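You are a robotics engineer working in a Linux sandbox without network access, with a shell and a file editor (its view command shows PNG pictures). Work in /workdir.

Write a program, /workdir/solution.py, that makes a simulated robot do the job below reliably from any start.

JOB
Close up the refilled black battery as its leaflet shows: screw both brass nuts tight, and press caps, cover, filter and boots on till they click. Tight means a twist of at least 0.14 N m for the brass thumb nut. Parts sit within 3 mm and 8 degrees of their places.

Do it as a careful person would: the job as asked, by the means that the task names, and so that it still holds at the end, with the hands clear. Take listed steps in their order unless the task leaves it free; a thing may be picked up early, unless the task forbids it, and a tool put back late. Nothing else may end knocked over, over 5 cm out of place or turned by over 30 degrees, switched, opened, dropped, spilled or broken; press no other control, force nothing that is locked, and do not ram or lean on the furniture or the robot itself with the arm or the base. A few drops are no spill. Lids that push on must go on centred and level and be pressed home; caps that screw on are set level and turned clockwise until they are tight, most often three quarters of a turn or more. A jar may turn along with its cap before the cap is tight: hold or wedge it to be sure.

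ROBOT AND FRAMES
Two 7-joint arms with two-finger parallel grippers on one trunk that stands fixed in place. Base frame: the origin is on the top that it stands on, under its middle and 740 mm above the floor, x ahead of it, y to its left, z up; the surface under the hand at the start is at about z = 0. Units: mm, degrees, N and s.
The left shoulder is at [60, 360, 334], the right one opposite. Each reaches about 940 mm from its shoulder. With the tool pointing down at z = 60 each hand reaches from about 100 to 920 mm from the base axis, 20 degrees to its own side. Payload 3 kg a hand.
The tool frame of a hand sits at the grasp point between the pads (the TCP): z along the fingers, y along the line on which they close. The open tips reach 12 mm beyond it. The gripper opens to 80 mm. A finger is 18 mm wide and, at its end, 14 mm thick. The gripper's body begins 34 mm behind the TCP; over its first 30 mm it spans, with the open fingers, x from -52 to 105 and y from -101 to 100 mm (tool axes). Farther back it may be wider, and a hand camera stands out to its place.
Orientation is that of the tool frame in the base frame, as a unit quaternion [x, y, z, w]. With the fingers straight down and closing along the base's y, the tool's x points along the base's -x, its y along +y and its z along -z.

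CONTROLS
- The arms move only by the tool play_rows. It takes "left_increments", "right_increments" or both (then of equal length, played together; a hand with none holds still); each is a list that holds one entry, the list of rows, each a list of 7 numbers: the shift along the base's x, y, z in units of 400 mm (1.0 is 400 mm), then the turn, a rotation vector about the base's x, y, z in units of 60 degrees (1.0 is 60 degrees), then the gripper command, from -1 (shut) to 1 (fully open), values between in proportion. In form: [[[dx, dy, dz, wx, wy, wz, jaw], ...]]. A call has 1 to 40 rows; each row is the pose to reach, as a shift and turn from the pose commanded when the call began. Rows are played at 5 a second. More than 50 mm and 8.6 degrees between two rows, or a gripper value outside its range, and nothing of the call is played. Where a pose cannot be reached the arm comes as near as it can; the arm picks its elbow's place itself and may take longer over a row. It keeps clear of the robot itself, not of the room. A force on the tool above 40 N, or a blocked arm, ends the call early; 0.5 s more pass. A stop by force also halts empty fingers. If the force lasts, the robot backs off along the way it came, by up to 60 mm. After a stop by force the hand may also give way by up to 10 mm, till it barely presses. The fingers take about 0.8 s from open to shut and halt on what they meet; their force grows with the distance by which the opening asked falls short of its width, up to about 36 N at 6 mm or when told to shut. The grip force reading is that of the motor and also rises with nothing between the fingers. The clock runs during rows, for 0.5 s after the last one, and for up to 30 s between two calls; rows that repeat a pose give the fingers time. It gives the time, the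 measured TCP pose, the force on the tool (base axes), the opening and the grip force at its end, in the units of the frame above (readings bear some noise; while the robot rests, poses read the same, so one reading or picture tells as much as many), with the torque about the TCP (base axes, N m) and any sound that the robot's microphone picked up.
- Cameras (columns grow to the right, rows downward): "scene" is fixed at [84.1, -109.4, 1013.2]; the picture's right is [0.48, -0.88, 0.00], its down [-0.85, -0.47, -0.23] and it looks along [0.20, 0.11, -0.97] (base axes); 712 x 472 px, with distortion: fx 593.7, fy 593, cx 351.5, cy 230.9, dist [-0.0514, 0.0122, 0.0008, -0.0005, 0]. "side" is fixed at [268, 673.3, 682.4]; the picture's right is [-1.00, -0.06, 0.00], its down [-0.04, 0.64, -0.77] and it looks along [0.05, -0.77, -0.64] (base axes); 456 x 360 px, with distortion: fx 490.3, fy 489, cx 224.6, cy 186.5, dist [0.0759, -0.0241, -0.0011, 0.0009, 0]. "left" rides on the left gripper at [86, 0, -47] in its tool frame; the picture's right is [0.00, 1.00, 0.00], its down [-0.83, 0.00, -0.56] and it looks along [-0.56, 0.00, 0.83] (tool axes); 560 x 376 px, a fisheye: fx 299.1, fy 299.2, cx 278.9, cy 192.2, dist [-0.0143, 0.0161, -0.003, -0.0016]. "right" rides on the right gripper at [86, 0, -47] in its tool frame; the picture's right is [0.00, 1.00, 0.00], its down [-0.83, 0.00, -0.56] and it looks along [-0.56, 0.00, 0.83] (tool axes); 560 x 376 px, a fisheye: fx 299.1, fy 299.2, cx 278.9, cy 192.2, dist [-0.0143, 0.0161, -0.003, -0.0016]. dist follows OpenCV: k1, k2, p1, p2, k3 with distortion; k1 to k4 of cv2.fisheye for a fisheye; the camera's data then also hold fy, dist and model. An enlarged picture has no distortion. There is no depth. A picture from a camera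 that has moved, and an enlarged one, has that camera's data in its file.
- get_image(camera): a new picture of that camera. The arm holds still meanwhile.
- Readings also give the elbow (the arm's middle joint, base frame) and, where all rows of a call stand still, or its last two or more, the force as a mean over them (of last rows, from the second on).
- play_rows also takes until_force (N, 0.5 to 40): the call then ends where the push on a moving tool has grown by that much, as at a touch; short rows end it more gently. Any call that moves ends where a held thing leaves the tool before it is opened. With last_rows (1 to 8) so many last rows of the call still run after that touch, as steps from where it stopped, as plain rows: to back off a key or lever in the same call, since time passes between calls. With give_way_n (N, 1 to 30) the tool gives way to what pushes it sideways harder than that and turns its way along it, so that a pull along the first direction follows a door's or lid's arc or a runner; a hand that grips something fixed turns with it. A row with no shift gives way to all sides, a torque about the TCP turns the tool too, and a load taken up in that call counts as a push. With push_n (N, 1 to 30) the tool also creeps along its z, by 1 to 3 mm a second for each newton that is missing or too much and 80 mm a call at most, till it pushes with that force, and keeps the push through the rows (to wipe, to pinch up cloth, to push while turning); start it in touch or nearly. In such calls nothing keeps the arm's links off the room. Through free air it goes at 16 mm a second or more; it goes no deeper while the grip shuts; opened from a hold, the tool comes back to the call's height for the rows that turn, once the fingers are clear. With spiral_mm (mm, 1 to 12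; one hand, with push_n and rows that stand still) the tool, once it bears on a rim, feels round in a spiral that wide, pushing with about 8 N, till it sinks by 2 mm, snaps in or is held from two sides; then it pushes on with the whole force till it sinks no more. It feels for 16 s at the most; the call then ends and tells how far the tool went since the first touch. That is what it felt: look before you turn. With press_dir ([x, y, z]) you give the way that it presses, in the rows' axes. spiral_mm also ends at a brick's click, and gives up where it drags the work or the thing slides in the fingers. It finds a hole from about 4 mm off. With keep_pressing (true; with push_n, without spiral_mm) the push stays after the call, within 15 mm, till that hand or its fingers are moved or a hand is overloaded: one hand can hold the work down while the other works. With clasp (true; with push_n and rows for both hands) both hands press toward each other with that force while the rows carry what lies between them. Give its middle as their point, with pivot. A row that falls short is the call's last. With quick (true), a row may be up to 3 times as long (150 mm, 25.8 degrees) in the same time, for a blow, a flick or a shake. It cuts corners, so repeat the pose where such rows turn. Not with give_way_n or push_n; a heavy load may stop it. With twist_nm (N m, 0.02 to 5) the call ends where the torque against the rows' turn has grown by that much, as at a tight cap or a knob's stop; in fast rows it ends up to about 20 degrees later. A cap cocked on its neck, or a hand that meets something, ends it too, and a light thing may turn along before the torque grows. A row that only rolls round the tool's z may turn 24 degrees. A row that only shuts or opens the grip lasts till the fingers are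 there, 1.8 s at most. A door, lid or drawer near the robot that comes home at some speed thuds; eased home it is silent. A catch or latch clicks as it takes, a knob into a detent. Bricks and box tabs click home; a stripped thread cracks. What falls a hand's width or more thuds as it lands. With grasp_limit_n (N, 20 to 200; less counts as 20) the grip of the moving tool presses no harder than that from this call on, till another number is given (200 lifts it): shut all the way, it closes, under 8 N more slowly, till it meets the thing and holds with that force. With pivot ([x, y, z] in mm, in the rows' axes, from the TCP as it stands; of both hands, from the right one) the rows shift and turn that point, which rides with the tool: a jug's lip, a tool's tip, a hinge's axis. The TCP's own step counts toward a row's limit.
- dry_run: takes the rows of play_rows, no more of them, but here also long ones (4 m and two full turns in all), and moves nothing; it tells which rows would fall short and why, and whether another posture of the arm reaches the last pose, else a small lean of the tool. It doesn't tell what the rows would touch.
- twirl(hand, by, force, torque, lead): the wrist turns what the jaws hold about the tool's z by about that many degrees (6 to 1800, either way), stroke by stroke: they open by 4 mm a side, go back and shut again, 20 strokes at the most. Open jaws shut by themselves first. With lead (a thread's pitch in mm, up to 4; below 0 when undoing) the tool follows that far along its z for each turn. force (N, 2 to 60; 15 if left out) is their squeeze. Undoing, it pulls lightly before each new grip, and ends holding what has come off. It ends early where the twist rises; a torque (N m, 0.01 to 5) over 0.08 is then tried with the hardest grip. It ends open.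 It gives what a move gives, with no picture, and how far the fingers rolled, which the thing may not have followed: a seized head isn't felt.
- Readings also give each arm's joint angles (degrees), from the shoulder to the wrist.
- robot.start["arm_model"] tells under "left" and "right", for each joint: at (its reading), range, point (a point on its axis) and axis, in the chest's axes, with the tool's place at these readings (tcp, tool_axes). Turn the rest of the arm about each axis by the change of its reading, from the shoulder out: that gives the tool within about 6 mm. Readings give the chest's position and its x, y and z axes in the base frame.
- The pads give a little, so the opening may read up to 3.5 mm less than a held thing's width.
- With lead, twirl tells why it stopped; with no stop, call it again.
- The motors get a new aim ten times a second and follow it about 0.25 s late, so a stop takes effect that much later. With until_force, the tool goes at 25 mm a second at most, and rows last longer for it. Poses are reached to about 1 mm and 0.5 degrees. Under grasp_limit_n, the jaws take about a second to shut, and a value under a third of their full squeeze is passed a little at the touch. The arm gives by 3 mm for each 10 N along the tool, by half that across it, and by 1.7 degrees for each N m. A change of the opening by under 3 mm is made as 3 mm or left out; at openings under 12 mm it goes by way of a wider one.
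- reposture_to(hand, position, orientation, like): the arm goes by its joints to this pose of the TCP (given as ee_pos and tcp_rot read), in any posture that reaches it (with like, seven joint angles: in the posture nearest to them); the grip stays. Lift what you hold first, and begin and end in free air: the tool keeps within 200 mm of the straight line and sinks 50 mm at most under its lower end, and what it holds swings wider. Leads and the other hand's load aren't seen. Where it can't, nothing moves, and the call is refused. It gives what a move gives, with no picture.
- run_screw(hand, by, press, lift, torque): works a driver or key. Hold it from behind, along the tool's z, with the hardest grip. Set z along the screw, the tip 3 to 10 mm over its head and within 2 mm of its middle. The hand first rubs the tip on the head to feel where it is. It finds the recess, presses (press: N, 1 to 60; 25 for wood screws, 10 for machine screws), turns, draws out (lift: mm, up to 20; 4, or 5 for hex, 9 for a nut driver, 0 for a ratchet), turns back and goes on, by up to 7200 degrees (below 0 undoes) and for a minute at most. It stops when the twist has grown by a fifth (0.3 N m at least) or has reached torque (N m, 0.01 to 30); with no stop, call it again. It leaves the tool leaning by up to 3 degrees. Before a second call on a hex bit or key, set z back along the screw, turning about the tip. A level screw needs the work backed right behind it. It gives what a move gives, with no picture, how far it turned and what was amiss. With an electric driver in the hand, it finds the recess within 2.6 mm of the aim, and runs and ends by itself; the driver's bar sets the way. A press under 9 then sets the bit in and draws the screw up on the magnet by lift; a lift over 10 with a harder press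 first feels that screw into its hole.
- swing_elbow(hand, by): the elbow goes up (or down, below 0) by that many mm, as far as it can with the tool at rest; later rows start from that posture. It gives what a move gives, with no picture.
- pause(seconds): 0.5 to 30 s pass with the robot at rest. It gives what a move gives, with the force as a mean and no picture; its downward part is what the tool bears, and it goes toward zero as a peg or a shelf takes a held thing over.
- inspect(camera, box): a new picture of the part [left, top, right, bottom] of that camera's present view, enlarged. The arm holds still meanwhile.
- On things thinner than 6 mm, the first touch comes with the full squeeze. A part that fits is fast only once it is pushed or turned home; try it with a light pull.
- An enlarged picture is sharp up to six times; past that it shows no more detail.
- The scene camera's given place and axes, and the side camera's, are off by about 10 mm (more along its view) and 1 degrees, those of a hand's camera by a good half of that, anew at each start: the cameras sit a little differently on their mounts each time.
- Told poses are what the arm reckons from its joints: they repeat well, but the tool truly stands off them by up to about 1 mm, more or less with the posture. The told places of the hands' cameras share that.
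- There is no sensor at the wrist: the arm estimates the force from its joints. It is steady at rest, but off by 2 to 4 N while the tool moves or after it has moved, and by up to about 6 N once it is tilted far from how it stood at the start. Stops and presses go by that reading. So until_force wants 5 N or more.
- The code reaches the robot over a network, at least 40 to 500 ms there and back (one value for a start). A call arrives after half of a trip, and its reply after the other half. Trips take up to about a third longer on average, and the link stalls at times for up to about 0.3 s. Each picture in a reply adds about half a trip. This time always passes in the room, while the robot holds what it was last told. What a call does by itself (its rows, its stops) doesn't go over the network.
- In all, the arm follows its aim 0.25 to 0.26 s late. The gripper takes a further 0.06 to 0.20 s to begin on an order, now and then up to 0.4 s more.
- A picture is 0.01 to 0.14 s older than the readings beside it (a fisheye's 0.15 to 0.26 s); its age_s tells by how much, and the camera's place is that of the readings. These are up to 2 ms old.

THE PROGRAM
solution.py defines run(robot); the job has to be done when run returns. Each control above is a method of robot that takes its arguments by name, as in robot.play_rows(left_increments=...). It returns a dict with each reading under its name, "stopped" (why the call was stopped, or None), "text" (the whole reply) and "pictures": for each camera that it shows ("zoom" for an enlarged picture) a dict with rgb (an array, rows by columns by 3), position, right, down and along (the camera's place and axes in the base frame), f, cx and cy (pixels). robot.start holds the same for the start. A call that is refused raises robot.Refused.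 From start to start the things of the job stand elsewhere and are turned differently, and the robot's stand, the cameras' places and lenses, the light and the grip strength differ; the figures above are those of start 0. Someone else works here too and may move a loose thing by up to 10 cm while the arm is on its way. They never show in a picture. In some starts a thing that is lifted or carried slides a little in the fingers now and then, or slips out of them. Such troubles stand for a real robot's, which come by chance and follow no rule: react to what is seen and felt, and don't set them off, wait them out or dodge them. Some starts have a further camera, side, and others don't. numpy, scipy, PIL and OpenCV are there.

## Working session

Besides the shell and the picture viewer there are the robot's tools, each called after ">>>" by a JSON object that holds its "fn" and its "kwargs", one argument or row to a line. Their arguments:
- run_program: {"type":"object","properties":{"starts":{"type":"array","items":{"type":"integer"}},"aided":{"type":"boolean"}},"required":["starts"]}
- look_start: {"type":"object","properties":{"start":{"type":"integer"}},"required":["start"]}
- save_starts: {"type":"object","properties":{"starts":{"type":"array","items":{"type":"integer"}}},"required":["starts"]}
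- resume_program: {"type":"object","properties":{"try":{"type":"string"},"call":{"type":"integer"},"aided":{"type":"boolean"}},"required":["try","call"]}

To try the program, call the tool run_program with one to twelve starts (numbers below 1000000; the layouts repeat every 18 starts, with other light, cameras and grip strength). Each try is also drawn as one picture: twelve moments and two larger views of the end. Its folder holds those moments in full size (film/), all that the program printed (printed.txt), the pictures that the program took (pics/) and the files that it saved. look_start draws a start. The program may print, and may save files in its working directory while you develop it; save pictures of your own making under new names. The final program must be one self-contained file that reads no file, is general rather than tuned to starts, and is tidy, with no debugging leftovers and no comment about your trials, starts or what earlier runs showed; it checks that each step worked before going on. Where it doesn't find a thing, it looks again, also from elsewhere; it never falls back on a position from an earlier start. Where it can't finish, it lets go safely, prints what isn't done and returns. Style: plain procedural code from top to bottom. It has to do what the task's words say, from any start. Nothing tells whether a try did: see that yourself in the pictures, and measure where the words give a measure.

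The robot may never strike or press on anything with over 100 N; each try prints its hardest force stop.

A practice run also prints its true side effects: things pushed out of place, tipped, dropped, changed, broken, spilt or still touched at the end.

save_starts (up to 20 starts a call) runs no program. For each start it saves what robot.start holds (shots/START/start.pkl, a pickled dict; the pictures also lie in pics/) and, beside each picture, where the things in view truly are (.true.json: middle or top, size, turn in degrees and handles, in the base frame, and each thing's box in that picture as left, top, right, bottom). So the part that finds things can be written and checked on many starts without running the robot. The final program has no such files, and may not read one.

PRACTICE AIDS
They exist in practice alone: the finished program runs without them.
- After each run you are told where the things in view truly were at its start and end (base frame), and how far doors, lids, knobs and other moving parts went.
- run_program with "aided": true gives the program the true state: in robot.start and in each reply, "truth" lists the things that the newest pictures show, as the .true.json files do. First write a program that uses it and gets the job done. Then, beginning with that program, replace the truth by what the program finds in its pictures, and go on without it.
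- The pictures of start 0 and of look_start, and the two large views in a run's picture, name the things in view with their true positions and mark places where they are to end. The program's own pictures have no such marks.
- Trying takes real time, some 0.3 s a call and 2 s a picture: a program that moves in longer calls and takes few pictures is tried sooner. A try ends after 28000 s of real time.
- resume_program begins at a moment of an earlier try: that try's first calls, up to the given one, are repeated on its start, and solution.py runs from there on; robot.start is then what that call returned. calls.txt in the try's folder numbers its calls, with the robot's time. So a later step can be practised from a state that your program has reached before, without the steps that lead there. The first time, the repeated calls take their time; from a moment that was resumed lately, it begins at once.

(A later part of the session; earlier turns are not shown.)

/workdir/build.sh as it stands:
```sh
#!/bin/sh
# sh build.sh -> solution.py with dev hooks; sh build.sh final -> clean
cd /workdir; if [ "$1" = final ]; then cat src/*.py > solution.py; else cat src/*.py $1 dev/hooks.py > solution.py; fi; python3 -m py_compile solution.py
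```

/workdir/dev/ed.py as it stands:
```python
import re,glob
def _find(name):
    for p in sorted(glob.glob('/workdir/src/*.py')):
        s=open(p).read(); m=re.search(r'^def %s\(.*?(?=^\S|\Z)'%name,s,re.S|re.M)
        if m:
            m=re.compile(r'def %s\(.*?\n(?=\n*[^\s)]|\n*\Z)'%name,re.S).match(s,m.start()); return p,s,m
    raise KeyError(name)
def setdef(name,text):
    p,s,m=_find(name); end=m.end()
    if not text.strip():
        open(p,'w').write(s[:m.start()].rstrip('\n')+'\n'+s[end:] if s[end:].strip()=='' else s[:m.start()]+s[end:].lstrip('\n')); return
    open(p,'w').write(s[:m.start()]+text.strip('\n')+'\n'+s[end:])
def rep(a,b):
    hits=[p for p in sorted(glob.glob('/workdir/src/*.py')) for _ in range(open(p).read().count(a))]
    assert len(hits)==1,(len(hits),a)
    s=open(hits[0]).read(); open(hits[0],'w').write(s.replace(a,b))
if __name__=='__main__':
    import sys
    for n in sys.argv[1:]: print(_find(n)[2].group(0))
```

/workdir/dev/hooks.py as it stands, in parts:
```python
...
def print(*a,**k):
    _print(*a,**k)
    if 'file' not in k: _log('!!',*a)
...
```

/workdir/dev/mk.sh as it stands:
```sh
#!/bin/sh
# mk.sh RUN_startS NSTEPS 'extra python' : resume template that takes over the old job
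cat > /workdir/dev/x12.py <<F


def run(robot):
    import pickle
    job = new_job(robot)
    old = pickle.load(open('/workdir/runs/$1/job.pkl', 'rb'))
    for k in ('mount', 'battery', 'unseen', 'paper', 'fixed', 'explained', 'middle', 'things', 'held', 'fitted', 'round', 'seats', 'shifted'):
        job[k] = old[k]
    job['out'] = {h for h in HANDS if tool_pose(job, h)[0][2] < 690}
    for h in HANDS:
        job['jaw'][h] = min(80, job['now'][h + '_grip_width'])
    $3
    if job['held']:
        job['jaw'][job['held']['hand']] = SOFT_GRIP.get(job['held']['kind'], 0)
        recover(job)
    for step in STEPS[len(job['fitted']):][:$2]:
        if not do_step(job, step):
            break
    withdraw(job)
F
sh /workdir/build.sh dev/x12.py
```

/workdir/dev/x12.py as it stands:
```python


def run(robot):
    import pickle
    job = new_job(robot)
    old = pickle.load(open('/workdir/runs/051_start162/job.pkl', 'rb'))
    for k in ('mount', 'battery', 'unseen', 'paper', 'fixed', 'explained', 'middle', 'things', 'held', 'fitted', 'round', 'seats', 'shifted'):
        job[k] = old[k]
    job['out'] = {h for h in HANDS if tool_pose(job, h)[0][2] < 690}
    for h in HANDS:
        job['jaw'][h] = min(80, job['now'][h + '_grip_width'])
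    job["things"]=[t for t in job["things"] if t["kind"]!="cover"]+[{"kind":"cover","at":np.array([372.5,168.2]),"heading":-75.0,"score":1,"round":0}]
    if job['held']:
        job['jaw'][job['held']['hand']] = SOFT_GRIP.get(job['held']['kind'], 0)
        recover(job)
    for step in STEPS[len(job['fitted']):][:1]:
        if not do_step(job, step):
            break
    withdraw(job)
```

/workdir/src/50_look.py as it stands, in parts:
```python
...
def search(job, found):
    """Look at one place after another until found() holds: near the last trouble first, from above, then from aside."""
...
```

```bash
cd /workdir; cat > dev/u15.py <<'E'
import glob,re,sys,numpy as np
for f in sorted(glob.glob('runs/0*/trace.txt')):
    if f[5:8] not in sys.argv[1:]: continue
    L=open(f).read().split('\n')
    idx=[i for i,l in enumerate(L) if l.startswith('== STEP')]
    if len(idx)<8: continue
    def bat(seg):
        b=[l for l in seg if l.startswith('  battery')]
        return [np.array(re.search(r'\[(.*)\]',x).group(1).split(),float) for x in b]
    b0=bat(L[idx[4]:idx[5]])[-1]; seg=L[idx[5]:idx[6]+1]; b1=bat(seg)[-1]; b2=bat(L[idx[6]:idx[7]])[-1]
    a=np.radians(b0[3]); R=np.array([[np.cos(a),np.sin(a)],[-np.sin(a),np.cos(a)]])
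    k=max(i for i,l in enumerate(seg) if 'measure_hold' in l)
    out=[]
    for l in seg[k+2:]:
        m=re.search(r'(\w+)\S*  ([lr]) \[(.*?)\] F \[(.*?)\]',l)
        if m and m.group(1) in('bring_in','press'):
            p=np.array(m.group(3).split(','),float); F=np.array(m.group(4).split(','),float)
            out.append('%s%.1f%s'%(m.group(1)[0],p[2]-b1[2],'S' if 'snap' in l else '!' if 'limit' in l else 't' if 'TOUCH' in l else '')); h=m.group(2); Fl=R@F[:2]
    print(f[5:8],f[14:17],h,'%5.1f %5.1f %4.1f'%(*R@(b1-b0)[:2],b1[3]-b0[3]),'| %5.1f %5.1f'%(*R@(b2-b1)[:2],),'| F %5.1f %5.1f'%(*Fl,),' '.join(out[:6]))
E
python3 dev/u15.py 042 049 050 051
```

```text
042 127 l  -0.2   0.5 -0.1 |   0.3   1.8 | F   1.1  -0.7 b98.7 b98.7 p97.5S
042 128 l  -0.3   0.4  0.0 |   0.4   1.1 | F  -0.4  -1.5 b99.4 b99.4 p99.5t p98.3S
042 129 r   0.8  -0.4 -0.3 |  -1.1   0.9 | F  -1.5   0.0 b99.1 b99.2t p97.9S
042 130 r   0.4   0.9 -0.5 |   0.2   1.6 | F   1.7   1.7 b99.4 b99.5t p99.3t p98.0S
042 131 r  -0.1  -0.1 -0.1 |   0.2   1.4 | F   0.7  -0.8 b98.5 b98.5t p98.5t p97.2S
042 132 r  -0.1  -0.5 -0.0 |  -1.2   1.1 | F   0.3   1.8 b98.6 b98.6 p98.6t p97.4S
042 133 r   0.9  -0.2 -0.1 |  -0.1   1.4 | F  -0.5   0.6 b98.9t b98.9 p98.9t p98.9t p98.1S
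042 134 r   0.1  -0.1  0.0 |  -0.4   1.6 | F  -0.3  -0.5 b99.4 b99.4 p99.3t p97.9S
042 135 r   0.9  -0.2  0.2 |  -0.6   0.7 | F  -2.4  -0.1 b101.0t b101.0t p100.9t p98.0S
042 136 l  -0.3  -0.2 -0.1 |   0.4   1.1 | F   0.6  -0.1 b100.8t b100.9t p100.9t p100.7t p98.0S
042 137 l   0.2   0.3  0.6 |  -0.7   0.4 | F  -0.5  -2.7 b100.4 b99.3t p99.2t p98.0S
042 138 r  -0.3   0.9 -0.4 |   0.7  -1.1 | F   2.0   0.4 b100.6 b97.7S
049 139 l  -0.3   0.6  0.2 | -41.3   1.5 | F  -4.7   7.2 b99.9 b99.9t p99.7t p98.6S
049 140 r   0.3  -0.2 -0.1 |   0.2   1.0 | F   0.2  -0.2 b99.2 b99.2 p99.3t p98.2S
049 141 r   0.3  -0.4  0.1 |  -0.3   0.9 | F  -0.7  -0.5 b98.6 b98.6 p97.3S
049 142 r   0.3   0.5 -0.0 |  -0.3  -0.4 | F  -0.6  -0.2 b100.4 b100.9t p99.1S
049 143 l   0.3   0.3 -0.0 |  -0.1   0.7 | F  -0.1  -1.3 b99.2 b99.1t p99.0t p97.8S
049 145 l  -0.4   0.1 -0.1 |   0.4   1.0 | F  -1.0   0.6 b99.2 b99.2 p99.2t p98.1S
049 146 l  -0.2   0.6  0.0 |   0.2   1.1 | F  -2.1   2.5 b100.0t b100.0t p100.0t p98.7S
049 147 r   0.3   0.2 -0.7 |   0.1   1.0 | F  -3.0   0.7 b99.4 b99.5t p99.5t p98.1S
049 148 r   0.5   0.3 -0.3 |  -0.9   1.6 | F  -0.3   0.4 b98.6 b98.7t p98.7t p97.8S
049 149 r   0.1   0.0  0.1 |  -0.2   0.6 | F   1.4   0.6 b98.9 b99.0 p99.1t p97.7S
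049 150 r  -0.2  -0.2 -0.1 |   0.1   1.0 | F  -0.6   1.3 b98.7 b98.7 p98.7t p97.4S
050 139 l  -0.2   0.6  0.2 |   0.6  42.3 | F  -3.1   2.7 b99.9 b99.9t p99.9t p98.6S
050 144 l   0.2   0.5  0.6 |   0.2   0.8 | F   2.4   0.0 b100.1 b99.9t p98.7S
050 151 r   0.2  -0.5  0.1 |  -0.6   1.1 | F  -1.2   0.1 b97.8 b97.8t p97.7t p97.7t p97.7t p106.5S
050 152 r   0.2   0.4  0.1 |  -0.1   1.2 | F  -1.4  -2.0 b99.9 b98.3t p98.1t p97.3S
050 153 r   0.2   0.4 -0.0 |   0.1   1.1 | F   0.4   0.9 b98.9 b99.1 p97.6S
050 154 l   0.5  -0.5  0.0 |   0.5   0.8 | F   3.7   2.1 b99.5 b99.6 p99.6t p98.1S
050 155 l  -0.4  -0.2  0.4 |   0.2   0.8 | F   1.9  -0.1 b99.6 b99.6 p99.7t p98.4S
050 156 r   0.9   0.3 -0.3 |  -0.6   0.1 | F   1.8   2.3 b98.3 b98.4 p98.3t p98.3t p97.0S
050 157 l   0.8   0.3  0.5 |   0.2  41.5 | F  -2.1  -1.0 b101.2 b98.5S
050 158 r   0.6   0.1 -0.2 |   0.3   1.2 | F   1.7  -4.1 b98.1 b98.1 p98.1t p97.2S
050 159 r   0.2  -0.3  0.1 |  -0.4  -0.5 | F  -1.7   1.5 b98.8t b98.8t p98.9t p98.8t p97.5S
050 160 l  -0.8   0.4  0.3 |   0.1   1.0 | F   2.6   2.3 b99.1 b99.1 p98.1S
051 145 l  -0.3   0.3 -0.1 |   0.0   1.3 | F   0.2   2.1 b99.3 b99.3 p98.1S
051 159 r   1.1  -0.7 -0.3 |  -0.5   0.6 | F   1.0   1.0 b99.0 b99.0 p99.1t p97.4S
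051 161 l   0.0   0.4  0.1 |   0.3   1.3 | F   0.1  -1.5 b99.9 b99.9 p98.6S
051 163 l  -0.6   0.3 -0.0 |   0.7   1.0 | F  -0.6  -0.8 b98.4 b98.3t p97.0S
051 164 l  -0.1  -0.2 -0.0 |   0.4   1.0 | F   0.9   0.5 b99.1 b99.0t p99.1t p98.0S
051 165 r   1.0   1.2 -0.7 |  -0.4  -0.4 | F   1.5   0.8 b99.5t b99.5t p99.5t p99.5t p98.3S
051 166 r   0.9  -0.0 -0.3 |   0.0   0.1 | F   0.8  -0.1 b99.2 b99.2t p98.8t p97.9S
051 167 r  -0.0  -0.1  0.0 |   0.2   1.4 | F  -0.8  -1.9 b98.8 b98.8t p97.7S
051 168 r   0.2  -0.2 -0.1 |  -0.0   0.8 | F   1.0   0.3 b98.3 b98.4 p98.2t p98.1t p96.3S
051 169 r   0.6  -0.4 -0.1 |  -0.4   1.3 | F   1.7  -0.7 b98.7 b98.7t p98.7t p98.7t p97.5S
051 170 r   0.5   0.0  0.1 |  -0.4   0.9 | F  -2.2  -0.2 b99.2 b99.2 p99.2t p97.9S
```

```bash
cd /workdir; cat > dev/u16.py <<'E'
import glob,re,sys,collections
T=collections.defaultdict(collections.Counter); S=collections.Counter()
for f in sorted(glob.glob('runs/0*/trace.txt')):
    if f[5:8] not in sys.argv[1:]: continue
    n=0
    for l in open(f):
        if 'measure_hold<bring_in' in l: n+=1
        if l.startswith('!!') and f[14:17]!='162': S[l[3:70].strip()]+=1
        if l.startswith('== STEP'):
            k=' '.join(l.split()[2:-2]); T[k][n//3]+=1
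            if n>6: print(f[5:17],k,n//3)
            n=0
for k,v in T.items(): print(k,sorted(v.items()))
for k,v in S.most_common(): print(v,k)
E
python3 dev/u16.py 050 051; grep -l "fell short of its aim" runs/051*/trace.txt
```

```text
050_start139 cap 9
050_start139 cap 9
050_start156 cap 9
050_start160 filter 3
cap [(1, 140), (2, 1), (9, 3)]
cover [(1, 23), (2, 1)]
filter [(1, 22), (3, 1)]
spacer [(1, 45), (2, 1)]
nut [(1, 46)]
black boot [(1, 23)]
red boot [(1, 21), (2, 2)]
23 The battery is closed up.
14 cap: the cap slipped out of the fingers
4 cap: the cap is no longer where it was seen
3 cap: the cap does not go onto its place
3 nut: the nut slipped out of the fingers
3 cap: the arm fell short of its aim
2 nut: the nut is not tight
2 black boot: the black boot slipped out of the fingers
2 red boot: the red boot slipped out of the fingers
2 nut: the arm fell short of its aim
2 red boot: the red boot rests otherwise than it seemed from afar
1 cover: stopped in row 8 (left hand): the force on the tool passed i
1 nut: the nut is no longer where it was seen
1 red boot: stopped in row 8 (left hand): the arm was blocked (arm ne
1 cover: the fingers did not close on the cover
1 cover: stopped in row 14 (left hand): the force on the tool passed
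1 red boot: the fingers did not close on the red boot
1 cover: the cover sits askew in the fingers
1 cover: the cover slipped out of the fingers
runs/051_start145/trace.txt
runs/051_start159/trace.txt
runs/051_start163/trace.txt
runs/051_start164/trace.txt
runs/051_start165/trace.txt
```

```bash
cd /workdir; for s in 145 159 163 164 165; do echo == $s; grep -B4 -A1 "fell short of its aim" runs/051_start$s/trace.txt | cut -c1-210; done
```

```text
== 145
158 254.1   l [209.0, -70.0, 149.8] F [-0.1, 0.8, 0.2] Tz 0.04 w 0.0 25.6  head pan, tilt: [-0.4, 63.3]
== STEP cap True 3
160 258.8 travel<fetch  l [121.1, -60.9, 148.0] F [2.6, 1.5, 0.2] Tz 0.05 w 0.0 25.7  head pan, tilt: [-0.4, 63.3]
161 264.1 travel<fetch  l [63.1, -54.9, 147.6] F [2.6, 1.0, -1.3] Tz 0.06 w 0.0 26.0  left hand out of reach, approached as far as the arm can: row 10 (row 10: the arm would meet the robot's body; short by 4.0 
!! cap: the arm fell short of its aim
163 265.6 recover  l [62.7, -55.6, 170.0] F [0.2, 1.4, -0.6] Tz 0.14 w 0.0 25.7  head pan, tilt: [-0.4, 63.3]
== 159
283 500.4 pick_up<move_part  r [288.9, -64.0, 86.0] F [-2.7, 1.7, -0.5] Tz -0.22 w 0.0 21.9  
284 502.1 pick_up<move_part  r [288.9, -64.0, 86.0] F [-2.7, 1.7, -0.4] Tz -0.21 w 23.1 0.1  
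  sight cap [292.6 -56.6] 0.86
286 505.6 lower<pick_up  r [290.1, -62.3, 68.5] F [-3.5, 1.5, -1.2] Tz -0.21 w 23.1 0.0  right hand out of reach, approached as far as the arm can: row 5 (row 5: joint 6 at its end (1 is at the shoulder); short
!! cap: the arm fell short of its aim
288 508.8 recover  r [290.3, -63.0, 169.8] F [-1.6, 2.2, -2.3] Tz -0.16 w 23.1 0.1  
== 163
157 236.0   l [209.5, -70.0, 149.3] F [-0.8, 0.3, 0.2] Tz -0.08 w 0.0 27.5  head pan, tilt: [-7.1, 60.9]
== STEP cap True 3
159 240.4 travel<fetch  l [123.2, -62.6, 147.9] F [-1.4, 0.2, 0.5] Tz 0.17 w 0.0 27.0  head pan, tilt: [-7.1, 60.9]
160 245.6 travel<fetch  l [70.3, -57.2, 147.4] F [-1.7, 1.0, 1.2] Tz 0.02 w 0.0 27.3  left hand out of reach, approached as far as the arm can: row 9 (row 9: the arm would meet the robot's body; short by 3.0 mm
!! cap: the arm fell short of its aim
162 247.0 recover  l [70.6, -57.6, 170.5] F [-1.4, 1.3, 0.6] Tz -0.04 w 0.0 26.8  head pan, tilt: [-7.1, 60.9]
== 164
  chose (3.1, 'left', [160.0, -248.0, 16.0, -138.0, -10.0], [48, 35, 31, 116, -17, 29, -50])
528 853.0 pick_up<move_part  l [159.7, -248.0, 91.9] F [0.6, 0.4, -0.2] Tz 0.17 w 26.7 0.0  
  sight nut [ 158.  -250.1] 0.91
530 855.3 lower<pick_up  l [159.0, -248.7, 64.1] F [0.1, 0.3, 0.4] Tz 0.28 w 26.7 0.0  left hand out of reach, approached as far as the arm can: row 7 (row 7: the arm would meet the robot's body; short by 6.0 m
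!! nut: the arm fell short of its aim
532 856.9 recover  l [159.7, -247.6, 169.6] F [1.3, 0.5, -0.6] Tz 0.07 w 26.7 0.1  
== 165
506 953.8 pick_up<move_part  l [331.3, -300.0, 304.4] F [0.2, 0.2, 2.6] Tz 0.16 w 26.9 0.0  
507 962.6 lower<pick_up  l [332.1, -299.9, 110.7] F [1.8, 0.0, 2.0] Tz -0.1 w 26.9 0.0  left hand out of reach, approached as far as the arm can: row 40 (row 40: joint 6 at its end (1 is at the shoulder); short
508 963.7 lower<pick_up  l [331.9, -301.1, 106.9] F [1.8, 0.2, 1.2] Tz -0.05 w 26.9 0.0  left hand out of reach, approached as far as the arm can: row 2 (row 2: joint 6 at its end (1 is at the shoulder); short 
509 965.1 lower<pick_up  l [331.9, -301.5, 103.5] F [2.7, -0.5, 1.5] Tz -0.09 w 26.9 0.1  left hand out of reach, approached as far as the arm can: row 3 (row 3: joint 6 at its end (1 is at the shoulder); short
!! nut: the arm fell short of its aim
511 966.8 recover  l [332.4, -302.0, 169.8] F [0.9, 0.1, -1.1] Tz -0.19 w 26.9 0.1  
```

```bash
cd /workdir; python3 dev/ed.py travel route in_reach play rows_for spaced
```

```text
def travel(job, hand, way):
    """Follow a way through free air in stages, and lift the elbow whenever it comes near the mast."""
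    def gap():
        return apart(job["now"][hand + "_elbow"], MAST)

    fine = spaced(job, hand, way, 30.0 if job["held"] else 40.0)
    while fine:
        count = max(4, int((gap() - 100) / 13))
        follow(job, hand, fine[:count])
        fine = fine[count:]
        if gap() < 185:
            command(job, "swing_elbow", hand=hand, by=150)

def route(hand, start, end, heights, load, lowest):
    """Stances that lead round the shoulder, with the hand and its load above the heights: also the last, if need be."""
    share = np.linspace(0, 1, 49)[:, None]
    path = start + (end - start) * share
    ends = np.array([(np.radians(bearing(hand, stance)), apart(stance, shoulder(hand))) for stance in (start, end)])
    angle, radius = (ends[0] + (ends[1] - ends[0]) * share).T
    if min(apart(stance, shoulder(hand)) for stance in path) < min(340, radius.min() - 5):
        path[:, :2] = shoulder(hand)[:2] + radius[:, None] * np.stack([np.cos(angle), np.sin(angle)], 1)
    levels = [stance[2] + overlap(heights, hand_points(hand, stance, load)) for stance in path]
    least = np.maximum(path[:, 2], lowest) if lowest else min(start[2], end[2])
    path[:, 2] = np.maximum(ndimage.maximum_filter1d(levels, 9) + 8, least)
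    return list(path[::4]) + [raised(end, max(0, overlap(heights, hand_points(hand, end, load))))]

def in_reach(job, hand, stances):
    fine = spaced(job, hand, stances, 42.0)
    rows = rows_for(job, hand, fine[::-1 - len(fine) // 40][::-1])
    try:
        return "every row is in reach" in command(job, "dry_run", **{hand + "_increments": [rows]})["text"]
    except job["robot"].Refused:
        return False

def play(job, hand, rows, **options):
    """Play rows, and keep track of the commanded position, from which the next rows count."""
    reply = command(job, "play_rows", **{hand + "_increments": [rows]}, **options)
    aim = job["aim"][hand] + 400 * np.array(rows[-1][:3])
    off = tool_pose(job, hand)[0] - aim
    job["aim"][hand] = aim + np.where(np.abs(off) < 1.2, 0.2 * any(rows[-1][:3]) * off, off)
    return reply

def rows_for(job, hand, stances):
    position, rotation = job["aim"][hand], tool_pose(job, hand)[1]
    rows, before = [], np.zeros(3)
    for stance in stances:
        vector = Rotation.from_matrix(attitude(stance) @ rotation.T).as_rotvec(degrees=True)
        same_turns = [vector + laps * 360 * unit(vector) for laps in (0, -1, 1)]
        before = min(same_turns, key=lambda other: np.linalg.norm(other - before))
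        rows.append([*((stance[:3] - position) / 400).tolist(), *(before / 60).tolist(), job["jaw"][hand] / 40 - 1])
    return rows

def spaced(job, hand, stances, step):
    """The way from the hand's stance through the given ones, in steps that a row can take."""
    fine = [np.r_[job["aim"][hand], stance_of(job, hand)[3:]]]
    for stance in stances:
        change = stance - fine[-1]
        count = int(np.ceil(max(np.linalg.norm(change[:3]) / step, np.linalg.norm(change[3:]) / 7.6, 1e-6)))
        fine += list(np.linspace(fine[-1], stance, count + 1)[1:])
    return fine[1:]
```

```bash
cd /workdir && sh dev/mk.sh 051_start162 1 'job["things"]=[t for t in job["things"] if t["kind"]!="cover"]+[{"kind":"cover","at":np.array([372.5,168.2]),"heading":-75.0,"score":1,"round":0}]; g=globals(); sp=g["seat_point"]; g["seat_point"]=lambda job,step,level: sp(job,(step[0],(step[1][0]-3.5,step[1][1]),*step[2:]),level)'
```

```text
(no output)
```

>>> {"fn": "resume_program", "kwargs": {
  "try": "051_start162",
  "call": 345
}}

```text
start 162: the program ran to its end; ended at 649 s after 62 calls; force stops 0; side effects: none; picture: runs/053_start162/film.png
truly, at the start (base frame, mm): refilled battery middle [305.0, 13.0, 58.0], turned 96.0 degrees; terminal spacer middle [248.0, -257.0, 5.0], turned -154.0 degrees; terminal spacer middle [325.0, -209.0, 5.0], turned -71.0 degrees; rubber valve cap middle [385.0, 208.0, 6.0], turned 132.0 degrees; rubber valve cap middle [204.0, 106.0, 6.0], turned -94.0 degrees; rubber valve cap middle [209.0, 1.0, 6.0], turned 18.0 degrees; rubber valve cap middle [216.0, 46.0, 6.0], turned 117.0 degrees; rubber valve cap middle [171.0, 117.0, 6.0], turned -31.0 degrees; rubber valve cap middle [159.0, 184.0, 6.0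], turned -177.0 degrees; long valve cover middle [413.0, 69.0, 7.0], turned -100.0 degrees; white vent filter middle [110.0, 26.0, 9.0], turned -26.0 degrees; brass thumb nut middle [284.0, 141.0, 6.0], turned 70.0 degrees; brass thumb nut middle [359.0, -166.0, 6.0], turned -42.0 degrees; red terminal boot middle [171.0, 50.0, 15.0], turned 145.0 degrees; black terminal boot middle [349.0, -257.0, 15.0], turned -1.0 degrees; steel knurled nut middle [287.0, 468.0, 138.0], turned -78.0 degrees
truly, at the end (base frame, mm): refilled battery middle [304.0, 13.0, 58.0], turned 97.0 degrees; terminal spacer middle [248.0, -257.0, 5.0], turned -154.0 degrees; terminal spacer middle [325.0, -209.0, 5.0], turned -71.0 degrees; rubber valve cap middle [327.0, -20.0, 86.0], turned 125.0 degrees; rubber valve cap middle [321.0, 27.0, 86.0], turned 180.0 degrees; rubber valve cap middle [318.0, 50.0, 86.0], turned -15.0 degrees; rubber valve cap middle [315.0, 74.0, 86.0], turned 62.0 degrees; rubber valve cap middle [324.0, 4.0, 86.0], turned -119.0 degrees; rubber valve cap middle [329.0, -43.0, 86.0], turned 153.0 degrees; long valve cover middle [322.0, 15.0, 87.0], turned -83.0 degrees; white vent filter middle [110.0, 26.0, 9.0], turned -26.0 degrees; brass thumb nut middle [284.0, 141.0, 6.0], turned 70.0 degrees; brass thumb nut middle [359.0, -166.0, 6.0], turned -42.0 degrees; red terminal boot middle [171.0, 50.0, 15.0], turned 145.0 degrees; black terminal boot middle [349.0, -257.0, 15.0], turned -1.0 degrees
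```

```bash
cd /workdir && grep -v "measure_hold\|chose" runs/053_start162/trace.txt | tail -n +12 | head -60 | cut -c1-170
```

```text
17 562.0 bring_in<set_on  l [324.0, 12.9, 172.4] F [0.7, 1.8, 0.1] Tz -0.02 w 43.0 34.2  
18 564.8 bring_in<set_on  l [323.8, 11.9, 131.5] F [-0.1, 0.7, 1.0] Tz -0.1 w 43.0 34.5  
20 567.0 bring_in<set_on  l [324.2, 12.4, 118.4] F [-2.0, 0.6, 1.9] Tz -0.01 w 43.0 33.9  
21 571.4 bring_in<set_on  l [323.6, 12.3, 98.3] F [-0.7, 0.6, 1.1] Tz -0.08 w 43.3 34.8  
22 572.5 bring_in<set_on  l [324.3, 13.0, 98.2] F [-0.5, 0.2, 0.4] Tz -0.09 w 43.0 34.8  
23 573.5 set_on  l [324.3, 13.0, 98.2] F [-1.0, -0.5, -0.2] Tz -0.05 w 43.3 21.8  
24 575.3 press<set_on  l [324.3, 12.5, 98.0] F [-1.7, -0.2, 3.3] Tz -0.02 w 43.3 21.6  stopped in row 6 (left hand): TOUCH
25 577.6 press<set_on  l [324.1, 12.1, 97.9] F [0.0, 0.1, -0.2] Tz -0.09 w 43.5 21.5  stopped in row 9 (left hand): TOUCH
26 580.9 press<set_on  l [324.3, 11.7, 97.5] F [-0.6, -0.1, 0.3] Tz -0.15 w 43.5 21.9  stopped in row 13 (left hand): TOUCH
28 584.9 travel<go_over_seat  l [323.7, 13.2, 159.6] F [-1.2, 1.1, -2.7] Tz -0.11 w 43.5 22.2  
30 588.8 go_any_way<sight_battery  l [368.5, 19.0, 174.1] F [-1.3, -0.3, -0.2] Tz -0.18 w 43.5 22.2  
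  battery [304.84  13.72  -0.21  96.73] 0.91 211
32 590.4 bring_in<set_on  l [324.4, 11.5, 174.1] F [-1.1, -1.4, 0.2] Tz -0.2 w 43.5 21.8  
33 593.1 bring_in<set_on  l [323.9, 11.2, 132.2] F [0.2, 1.7, 0.5] Tz -0.08 w 43.5 22.3  
35 595.3 bring_in<set_on  l [324.2, 10.7, 118.2] F [-1.4, -0.3, 1.1] Tz -0.18 w 43.5 22.2  
36 599.7 bring_in<set_on  l [324.2, 10.9, 98.6] F [-0.4, 1.7, 1.4] Tz -0.1 w 43.5 22.5  
37 600.9 bring_in<set_on  l [324.1, 11.0, 98.5] F [-1.1, 1.4, 1.4] Tz -0.05 w 43.5 22.2  
38 601.9 set_on  l [324.1, 11.0, 98.5] F [-1.0, 1.4, 1.3] Tz -0.05 w 43.5 22.2  
39 604.0 press<set_on  l [324.1, 10.5, 97.4] F [-0.6, 2.0, 1.9] Tz -0.07 w 43.5 22.1  stopped in row 8 (left hand): TOUCH
40 606.4 press<set_on  l [324.2, 10.5, 97.3] F [-0.7, 1.4, 1.1] Tz -0.01 w 43.5 22.2  stopped in row 9 (left hand): TOUCH
41 609.7 press<set_on  l [324.0, 10.4, 96.5] F [-0.2, -0.1, 4.2] Tz 0.02 w 43.7 19.9  stopped in row 14 (left hand): TOUCH
43 614.0 travel<go_over_seat  l [323.6, 12.9, 159.4] F [0.1, 2.3, -0.5] Tz -0.17 w 43.5 19.8  
45 617.9 go_any_way<sight_battery  l [368.2, 17.8, 174.6] F [0.7, 1.6, -1.0] Tz -0.11 w 43.5 20.3  
  battery [304.85  13.52  -0.15  96.7 ] 0.95 211
47 619.5 bring_in<set_on  l [324.0, 14.8, 174.9] F [-0.5, 1.0, -2.6] Tz -0.2 w 43.5 20.1  
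48 622.3 bring_in<set_on  l [323.4, 14.1, 132.4] F [0.6, 0.6, -0.1] Tz -0.01 w 43.5 20.1  
50 624.7 bring_in<set_on  l [323.8, 14.1, 117.1] F [-1.6, 0.1, -1.5] Tz -0.07 w 43.5 20.0  
51 629.1 bring_in<set_on  l [324.0, 14.4, 97.6] F [-1.3, 1.7, 3.5] Tz -0.09 w 43.5 19.7  
52 630.2 bring_in<set_on  l [324.0, 14.5, 97.7] F [-1.8, 0.8, 3.9] Tz -0.1 w 43.5 20.1  
53 631.2 set_on  l [324.0, 14.5, 97.7] F [-1.7, 0.9, 3.9] Tz -0.11 w 43.5 20.2  
54 633.1 press<set_on  l [324.1, 14.4, 97.5] F [-2.1, 1.6, 2.2] Tz -0.15 w 43.5 19.9  stopped in row 6 (left hand): TOUCH
55 635.5 press<set_on  l [323.7, 15.1, 96.5] F [-2.3, 2.2, 1.7] Tz -0.28 w 43.5 20.0  heard: snap | stopped in row 9 (left hand): TOUCH
56 636.8 let_go<set_on  l [323.7, 15.1, 96.5] F [-1.7, 0.5, -0.1] Tz -0.2 w 47.5 0.2  
58 638.3   l [323.9, 15.4, 149.5] F [-0.2, -0.9, -1.5] Tz -0.04 w 47.5 0.1  
== STEP cover True 1
60 644.6 go_any_way<lead_out  l [439.5, 399.5, 400.6] F [-1.2, -1.2, -0.2] Tz -0.04 w 47.5 0.0  
61 646.1 reposture<unwind reposture_to l [435.8, 399.3, 408.2] F [-0.1, 0.5, -1.3] Tz -0.03 w 47.5 0.0  
62 649.1 reposture<take_posture reposture_to l [505.9, 480.5, 706.3] F [1.0, 0.5, -0.8] Tz -0.07 w 47.5 0.0  
cpu 2.334136538
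```

```bash
cd /workdir; for s in 050_start139 050_start156; do echo == $s; grep -n "^!!\|== STEP" runs/$s/trace.txt | cut -c1-70 | head -24 | tr '\n' ';'; echo; done; n=$(grep -n "does not go onto" runs/050_start156/trace.txt | head -1 | cut -d: -f1); sed -n "$((n-125)),$((n-85))p" runs/050_start156/trace.txt | grep -v "chose" | cut -c1-150
```

```text
== 050_start139
140:!! cap: the cap does not go onto its place;156:!! cap: the cap is no longer where it was seen;190:== STEP cap True 1;221:== STEP cap True 2;265:== STEP cap True 3;310:!! cap: the cap slipped out of the fingers;636:!! cap: the cap does not go onto its place;682:== STEP cap True 4;758:== STEP cap True 5;839:== STEP cap True 6;871:== STEP cover True 7;990:== STEP filter True 8;1022:== STEP spacer True 8;1058:== STEP spacer True 8;1148:== STEP nut True 8;1255:== STEP nut True 8;1283:== STEP black boot True 9;1310:== STEP red boot True 10;1315:!! The battery is closed up.;
== 050_start156
51:!! cap: the cap slipped out of the fingers;70:!! cap: the cap slipped out of the fingers;175:!! cap: the cap does not go onto its place;221:== STEP cap True 1;250:== STEP cap True 2;286:== STEP cap True 3;293:!! cap: the cap is no longer where it was seen;339:== STEP cap True 4;400:== STEP cap True 5;461:== STEP cap True 6;475:!! cover: the fingers did not close on the cover;511:== STEP cover True 7;545:== STEP filter True 8;606:== STEP spacer True 8;674:== STEP spacer True 8;755:== STEP nut True 8;861:== STEP nut True 8;888:== STEP black boot True 9;914:== STEP red boot True 10;917:!! The battery is closed up.;
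73 94.4 grips_something<check_hold  r [444.4, 79.1, 54.5] F [2.1, -1.1, 1.5] Tz -0.02 w 11.9 0.0  
!! cap: the cap slipped out of the fingers
75 96.0 recover  r [444.7, 78.5, 170.2] F [3.0, -1.3, 1.7] Tz -0.1 w 11.9 0.2  
77 99.8 travel<look_down  r [486.6, 71.0, 333.4] F [3.1, 1.2, 0.3] Tz 0.04 w 11.9 0.1  
78 101.6 look_down<look_again  r [486.6, 71.0, 333.3] F [2.8, 1.3, 0.4] Tz 0.04 w 79.9 0.1  
  battery [293.47 -20.71  -1.18 268.64] 0.94 123
82 109.5 travel<fetch  r [339.9, 236.2, 147.9] F [2.0, -1.2, 0.7] Tz -0.02 w 79.9 0.1  
83 111.5 travel<fetch  r [310.3, 268.4, 195.3] F [2.0, -1.0, 2.1] Tz 0.06 w 79.9 0.1  
84 113.0 pick_up<fetch  r [310.3, 268.4, 195.2] F [2.0, -0.8, 2.2] Tz 0.06 w 22.4 0.0  
85 118.2 lower<pick_up  r [310.1, 268.8, 93.5] F [2.1, -1.1, 0.5] Tz -0.02 w 22.4 0.0  
86 119.8 lower<pick_up  r [310.8, 268.7, 84.8] F [1.4, 0.3, 1.3] Tz -0.02 w 22.4 0.1  
  sight cap [310.3 267.4] 0.82
88 123.5 lower<pick_up  r [310.2, 266.9, 23.2] F [1.2, -0.6, 0.8] Tz 0.07 w 22.4 0.1  
89 125.0 lower<pick_up  r [310.5, 267.6, 14.6] F [0.9, -1.1, 0.6] Tz 0.09 w 22.4 0.0  
  sight cap [310.4 267.7] 0.84
91 126.3 close_jaw<pick_up  r [310.5, 267.6, 14.7] F [0.9, -1.1, 0.8] Tz 0.08 w 10.2 9.8  
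92 127.9 pick_up<fetch  r [309.8, 267.2, 54.3] F [1.5, -0.2, -0.1] Tz 0.18 w 13.3 0.0  
93 129.1 grips_something<check_hold  r [309.9, 267.2, 54.3] F [1.4, 0.0, -0.2] Tz 0.18 w 13.3 0.1  
!! cap: the cap slipped out of the fingers
95 130.7 recover  r [309.9, 266.8, 170.0] F [-0.1, -0.6, -0.9] Tz 0.02 w 13.3 0.0  
97 136.9 go_any_way<lead_out  r [439.3, -399.6, 399.9] F [2.2, -0.3, 0.8] Tz 0.03 w 13.3 0.0  
98 140.0 reposture<take_posture reposture_to r [506.0, -480.1, 705.8] F [0.6, -1.2, 1.5] Tz 0.03 w 13.3 0.1  
99 143.1 reposture<take_posture reposture_to l [439.8, 399.6, 400.1] F [-0.3, -1.2, -0.4] Tz 0.05 w 79.9 0.1  
101 146.9 travel<look_down  l [352.3, 258.8, 332.7] F [1.5, -0.5, -0.6] Tz 0.06 w 79.9 0.0  
105 153.3 travel<fetch  l [442.5, 79.5, 84.4] F [-0.8, -0.8, 0.3] Tz -0.05 w 79.9 0.0  
106 154.9 pick_up<fetch  l [442.4, 79.4, 84.3] F [-0.7, -0.6, 0.3] Tz -0.04 w 22.4 0.0  
  sight cap [444.5  79.6] 0.82
108 159.9 lower<pick_up  l [444.5, 79.7, 23.9] F [-1.0, -1.0, -0.1] Tz -0.03 w 22.4 0.0  
109 161.7 lower<pick_up  l [444.4, 79.5, 14.6] F [-0.2, -0.1, 1.4] Tz -0.16 w 22.4 0.0  
  sight cap [444.5  79.5] 0.89
111 163.0 close_jaw<pick_up  l [444.5, 79.5, 14.6] F [0.0, -0.1, 1.5] Tz -0.14 w 11.2 5.9  
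112 164.5 pick_up<fetch  l [444.7, 79.7, 54.8] F [-2.3, -0.6, -1.3] Tz -0.08 w 11.2 5.8  
114 168.4 travel<go_over_seat  l [276.1, 38.6, 154.6] F [0.9, 0.9, 0.1] Tz -0.04 w 11.2 5.8  
  battery [295.88 -19.89  -0.47 268.56] 0.93 165
116 169.8 bring_in<set_on  l [278.7, 39.5, 154.7] F [-1.6, -2.1, 1.1] Tz -0.14 w 11.2 5.6  
117 172.4 bring_in<set_on  l [278.7, 38.9, 118.3] F [-0.8, -0.6, 0.7] Tz 0.04 w 11.2 5.5  
```

```bash
cd /workdir; sh build.sh; awk 'length>120' src/*.py; python3 -m pyflakes solution.py 2>/dev/null | head; df -h . | tail -1
```

```text
/dev/vda        252G   12G   70G  15% /
```

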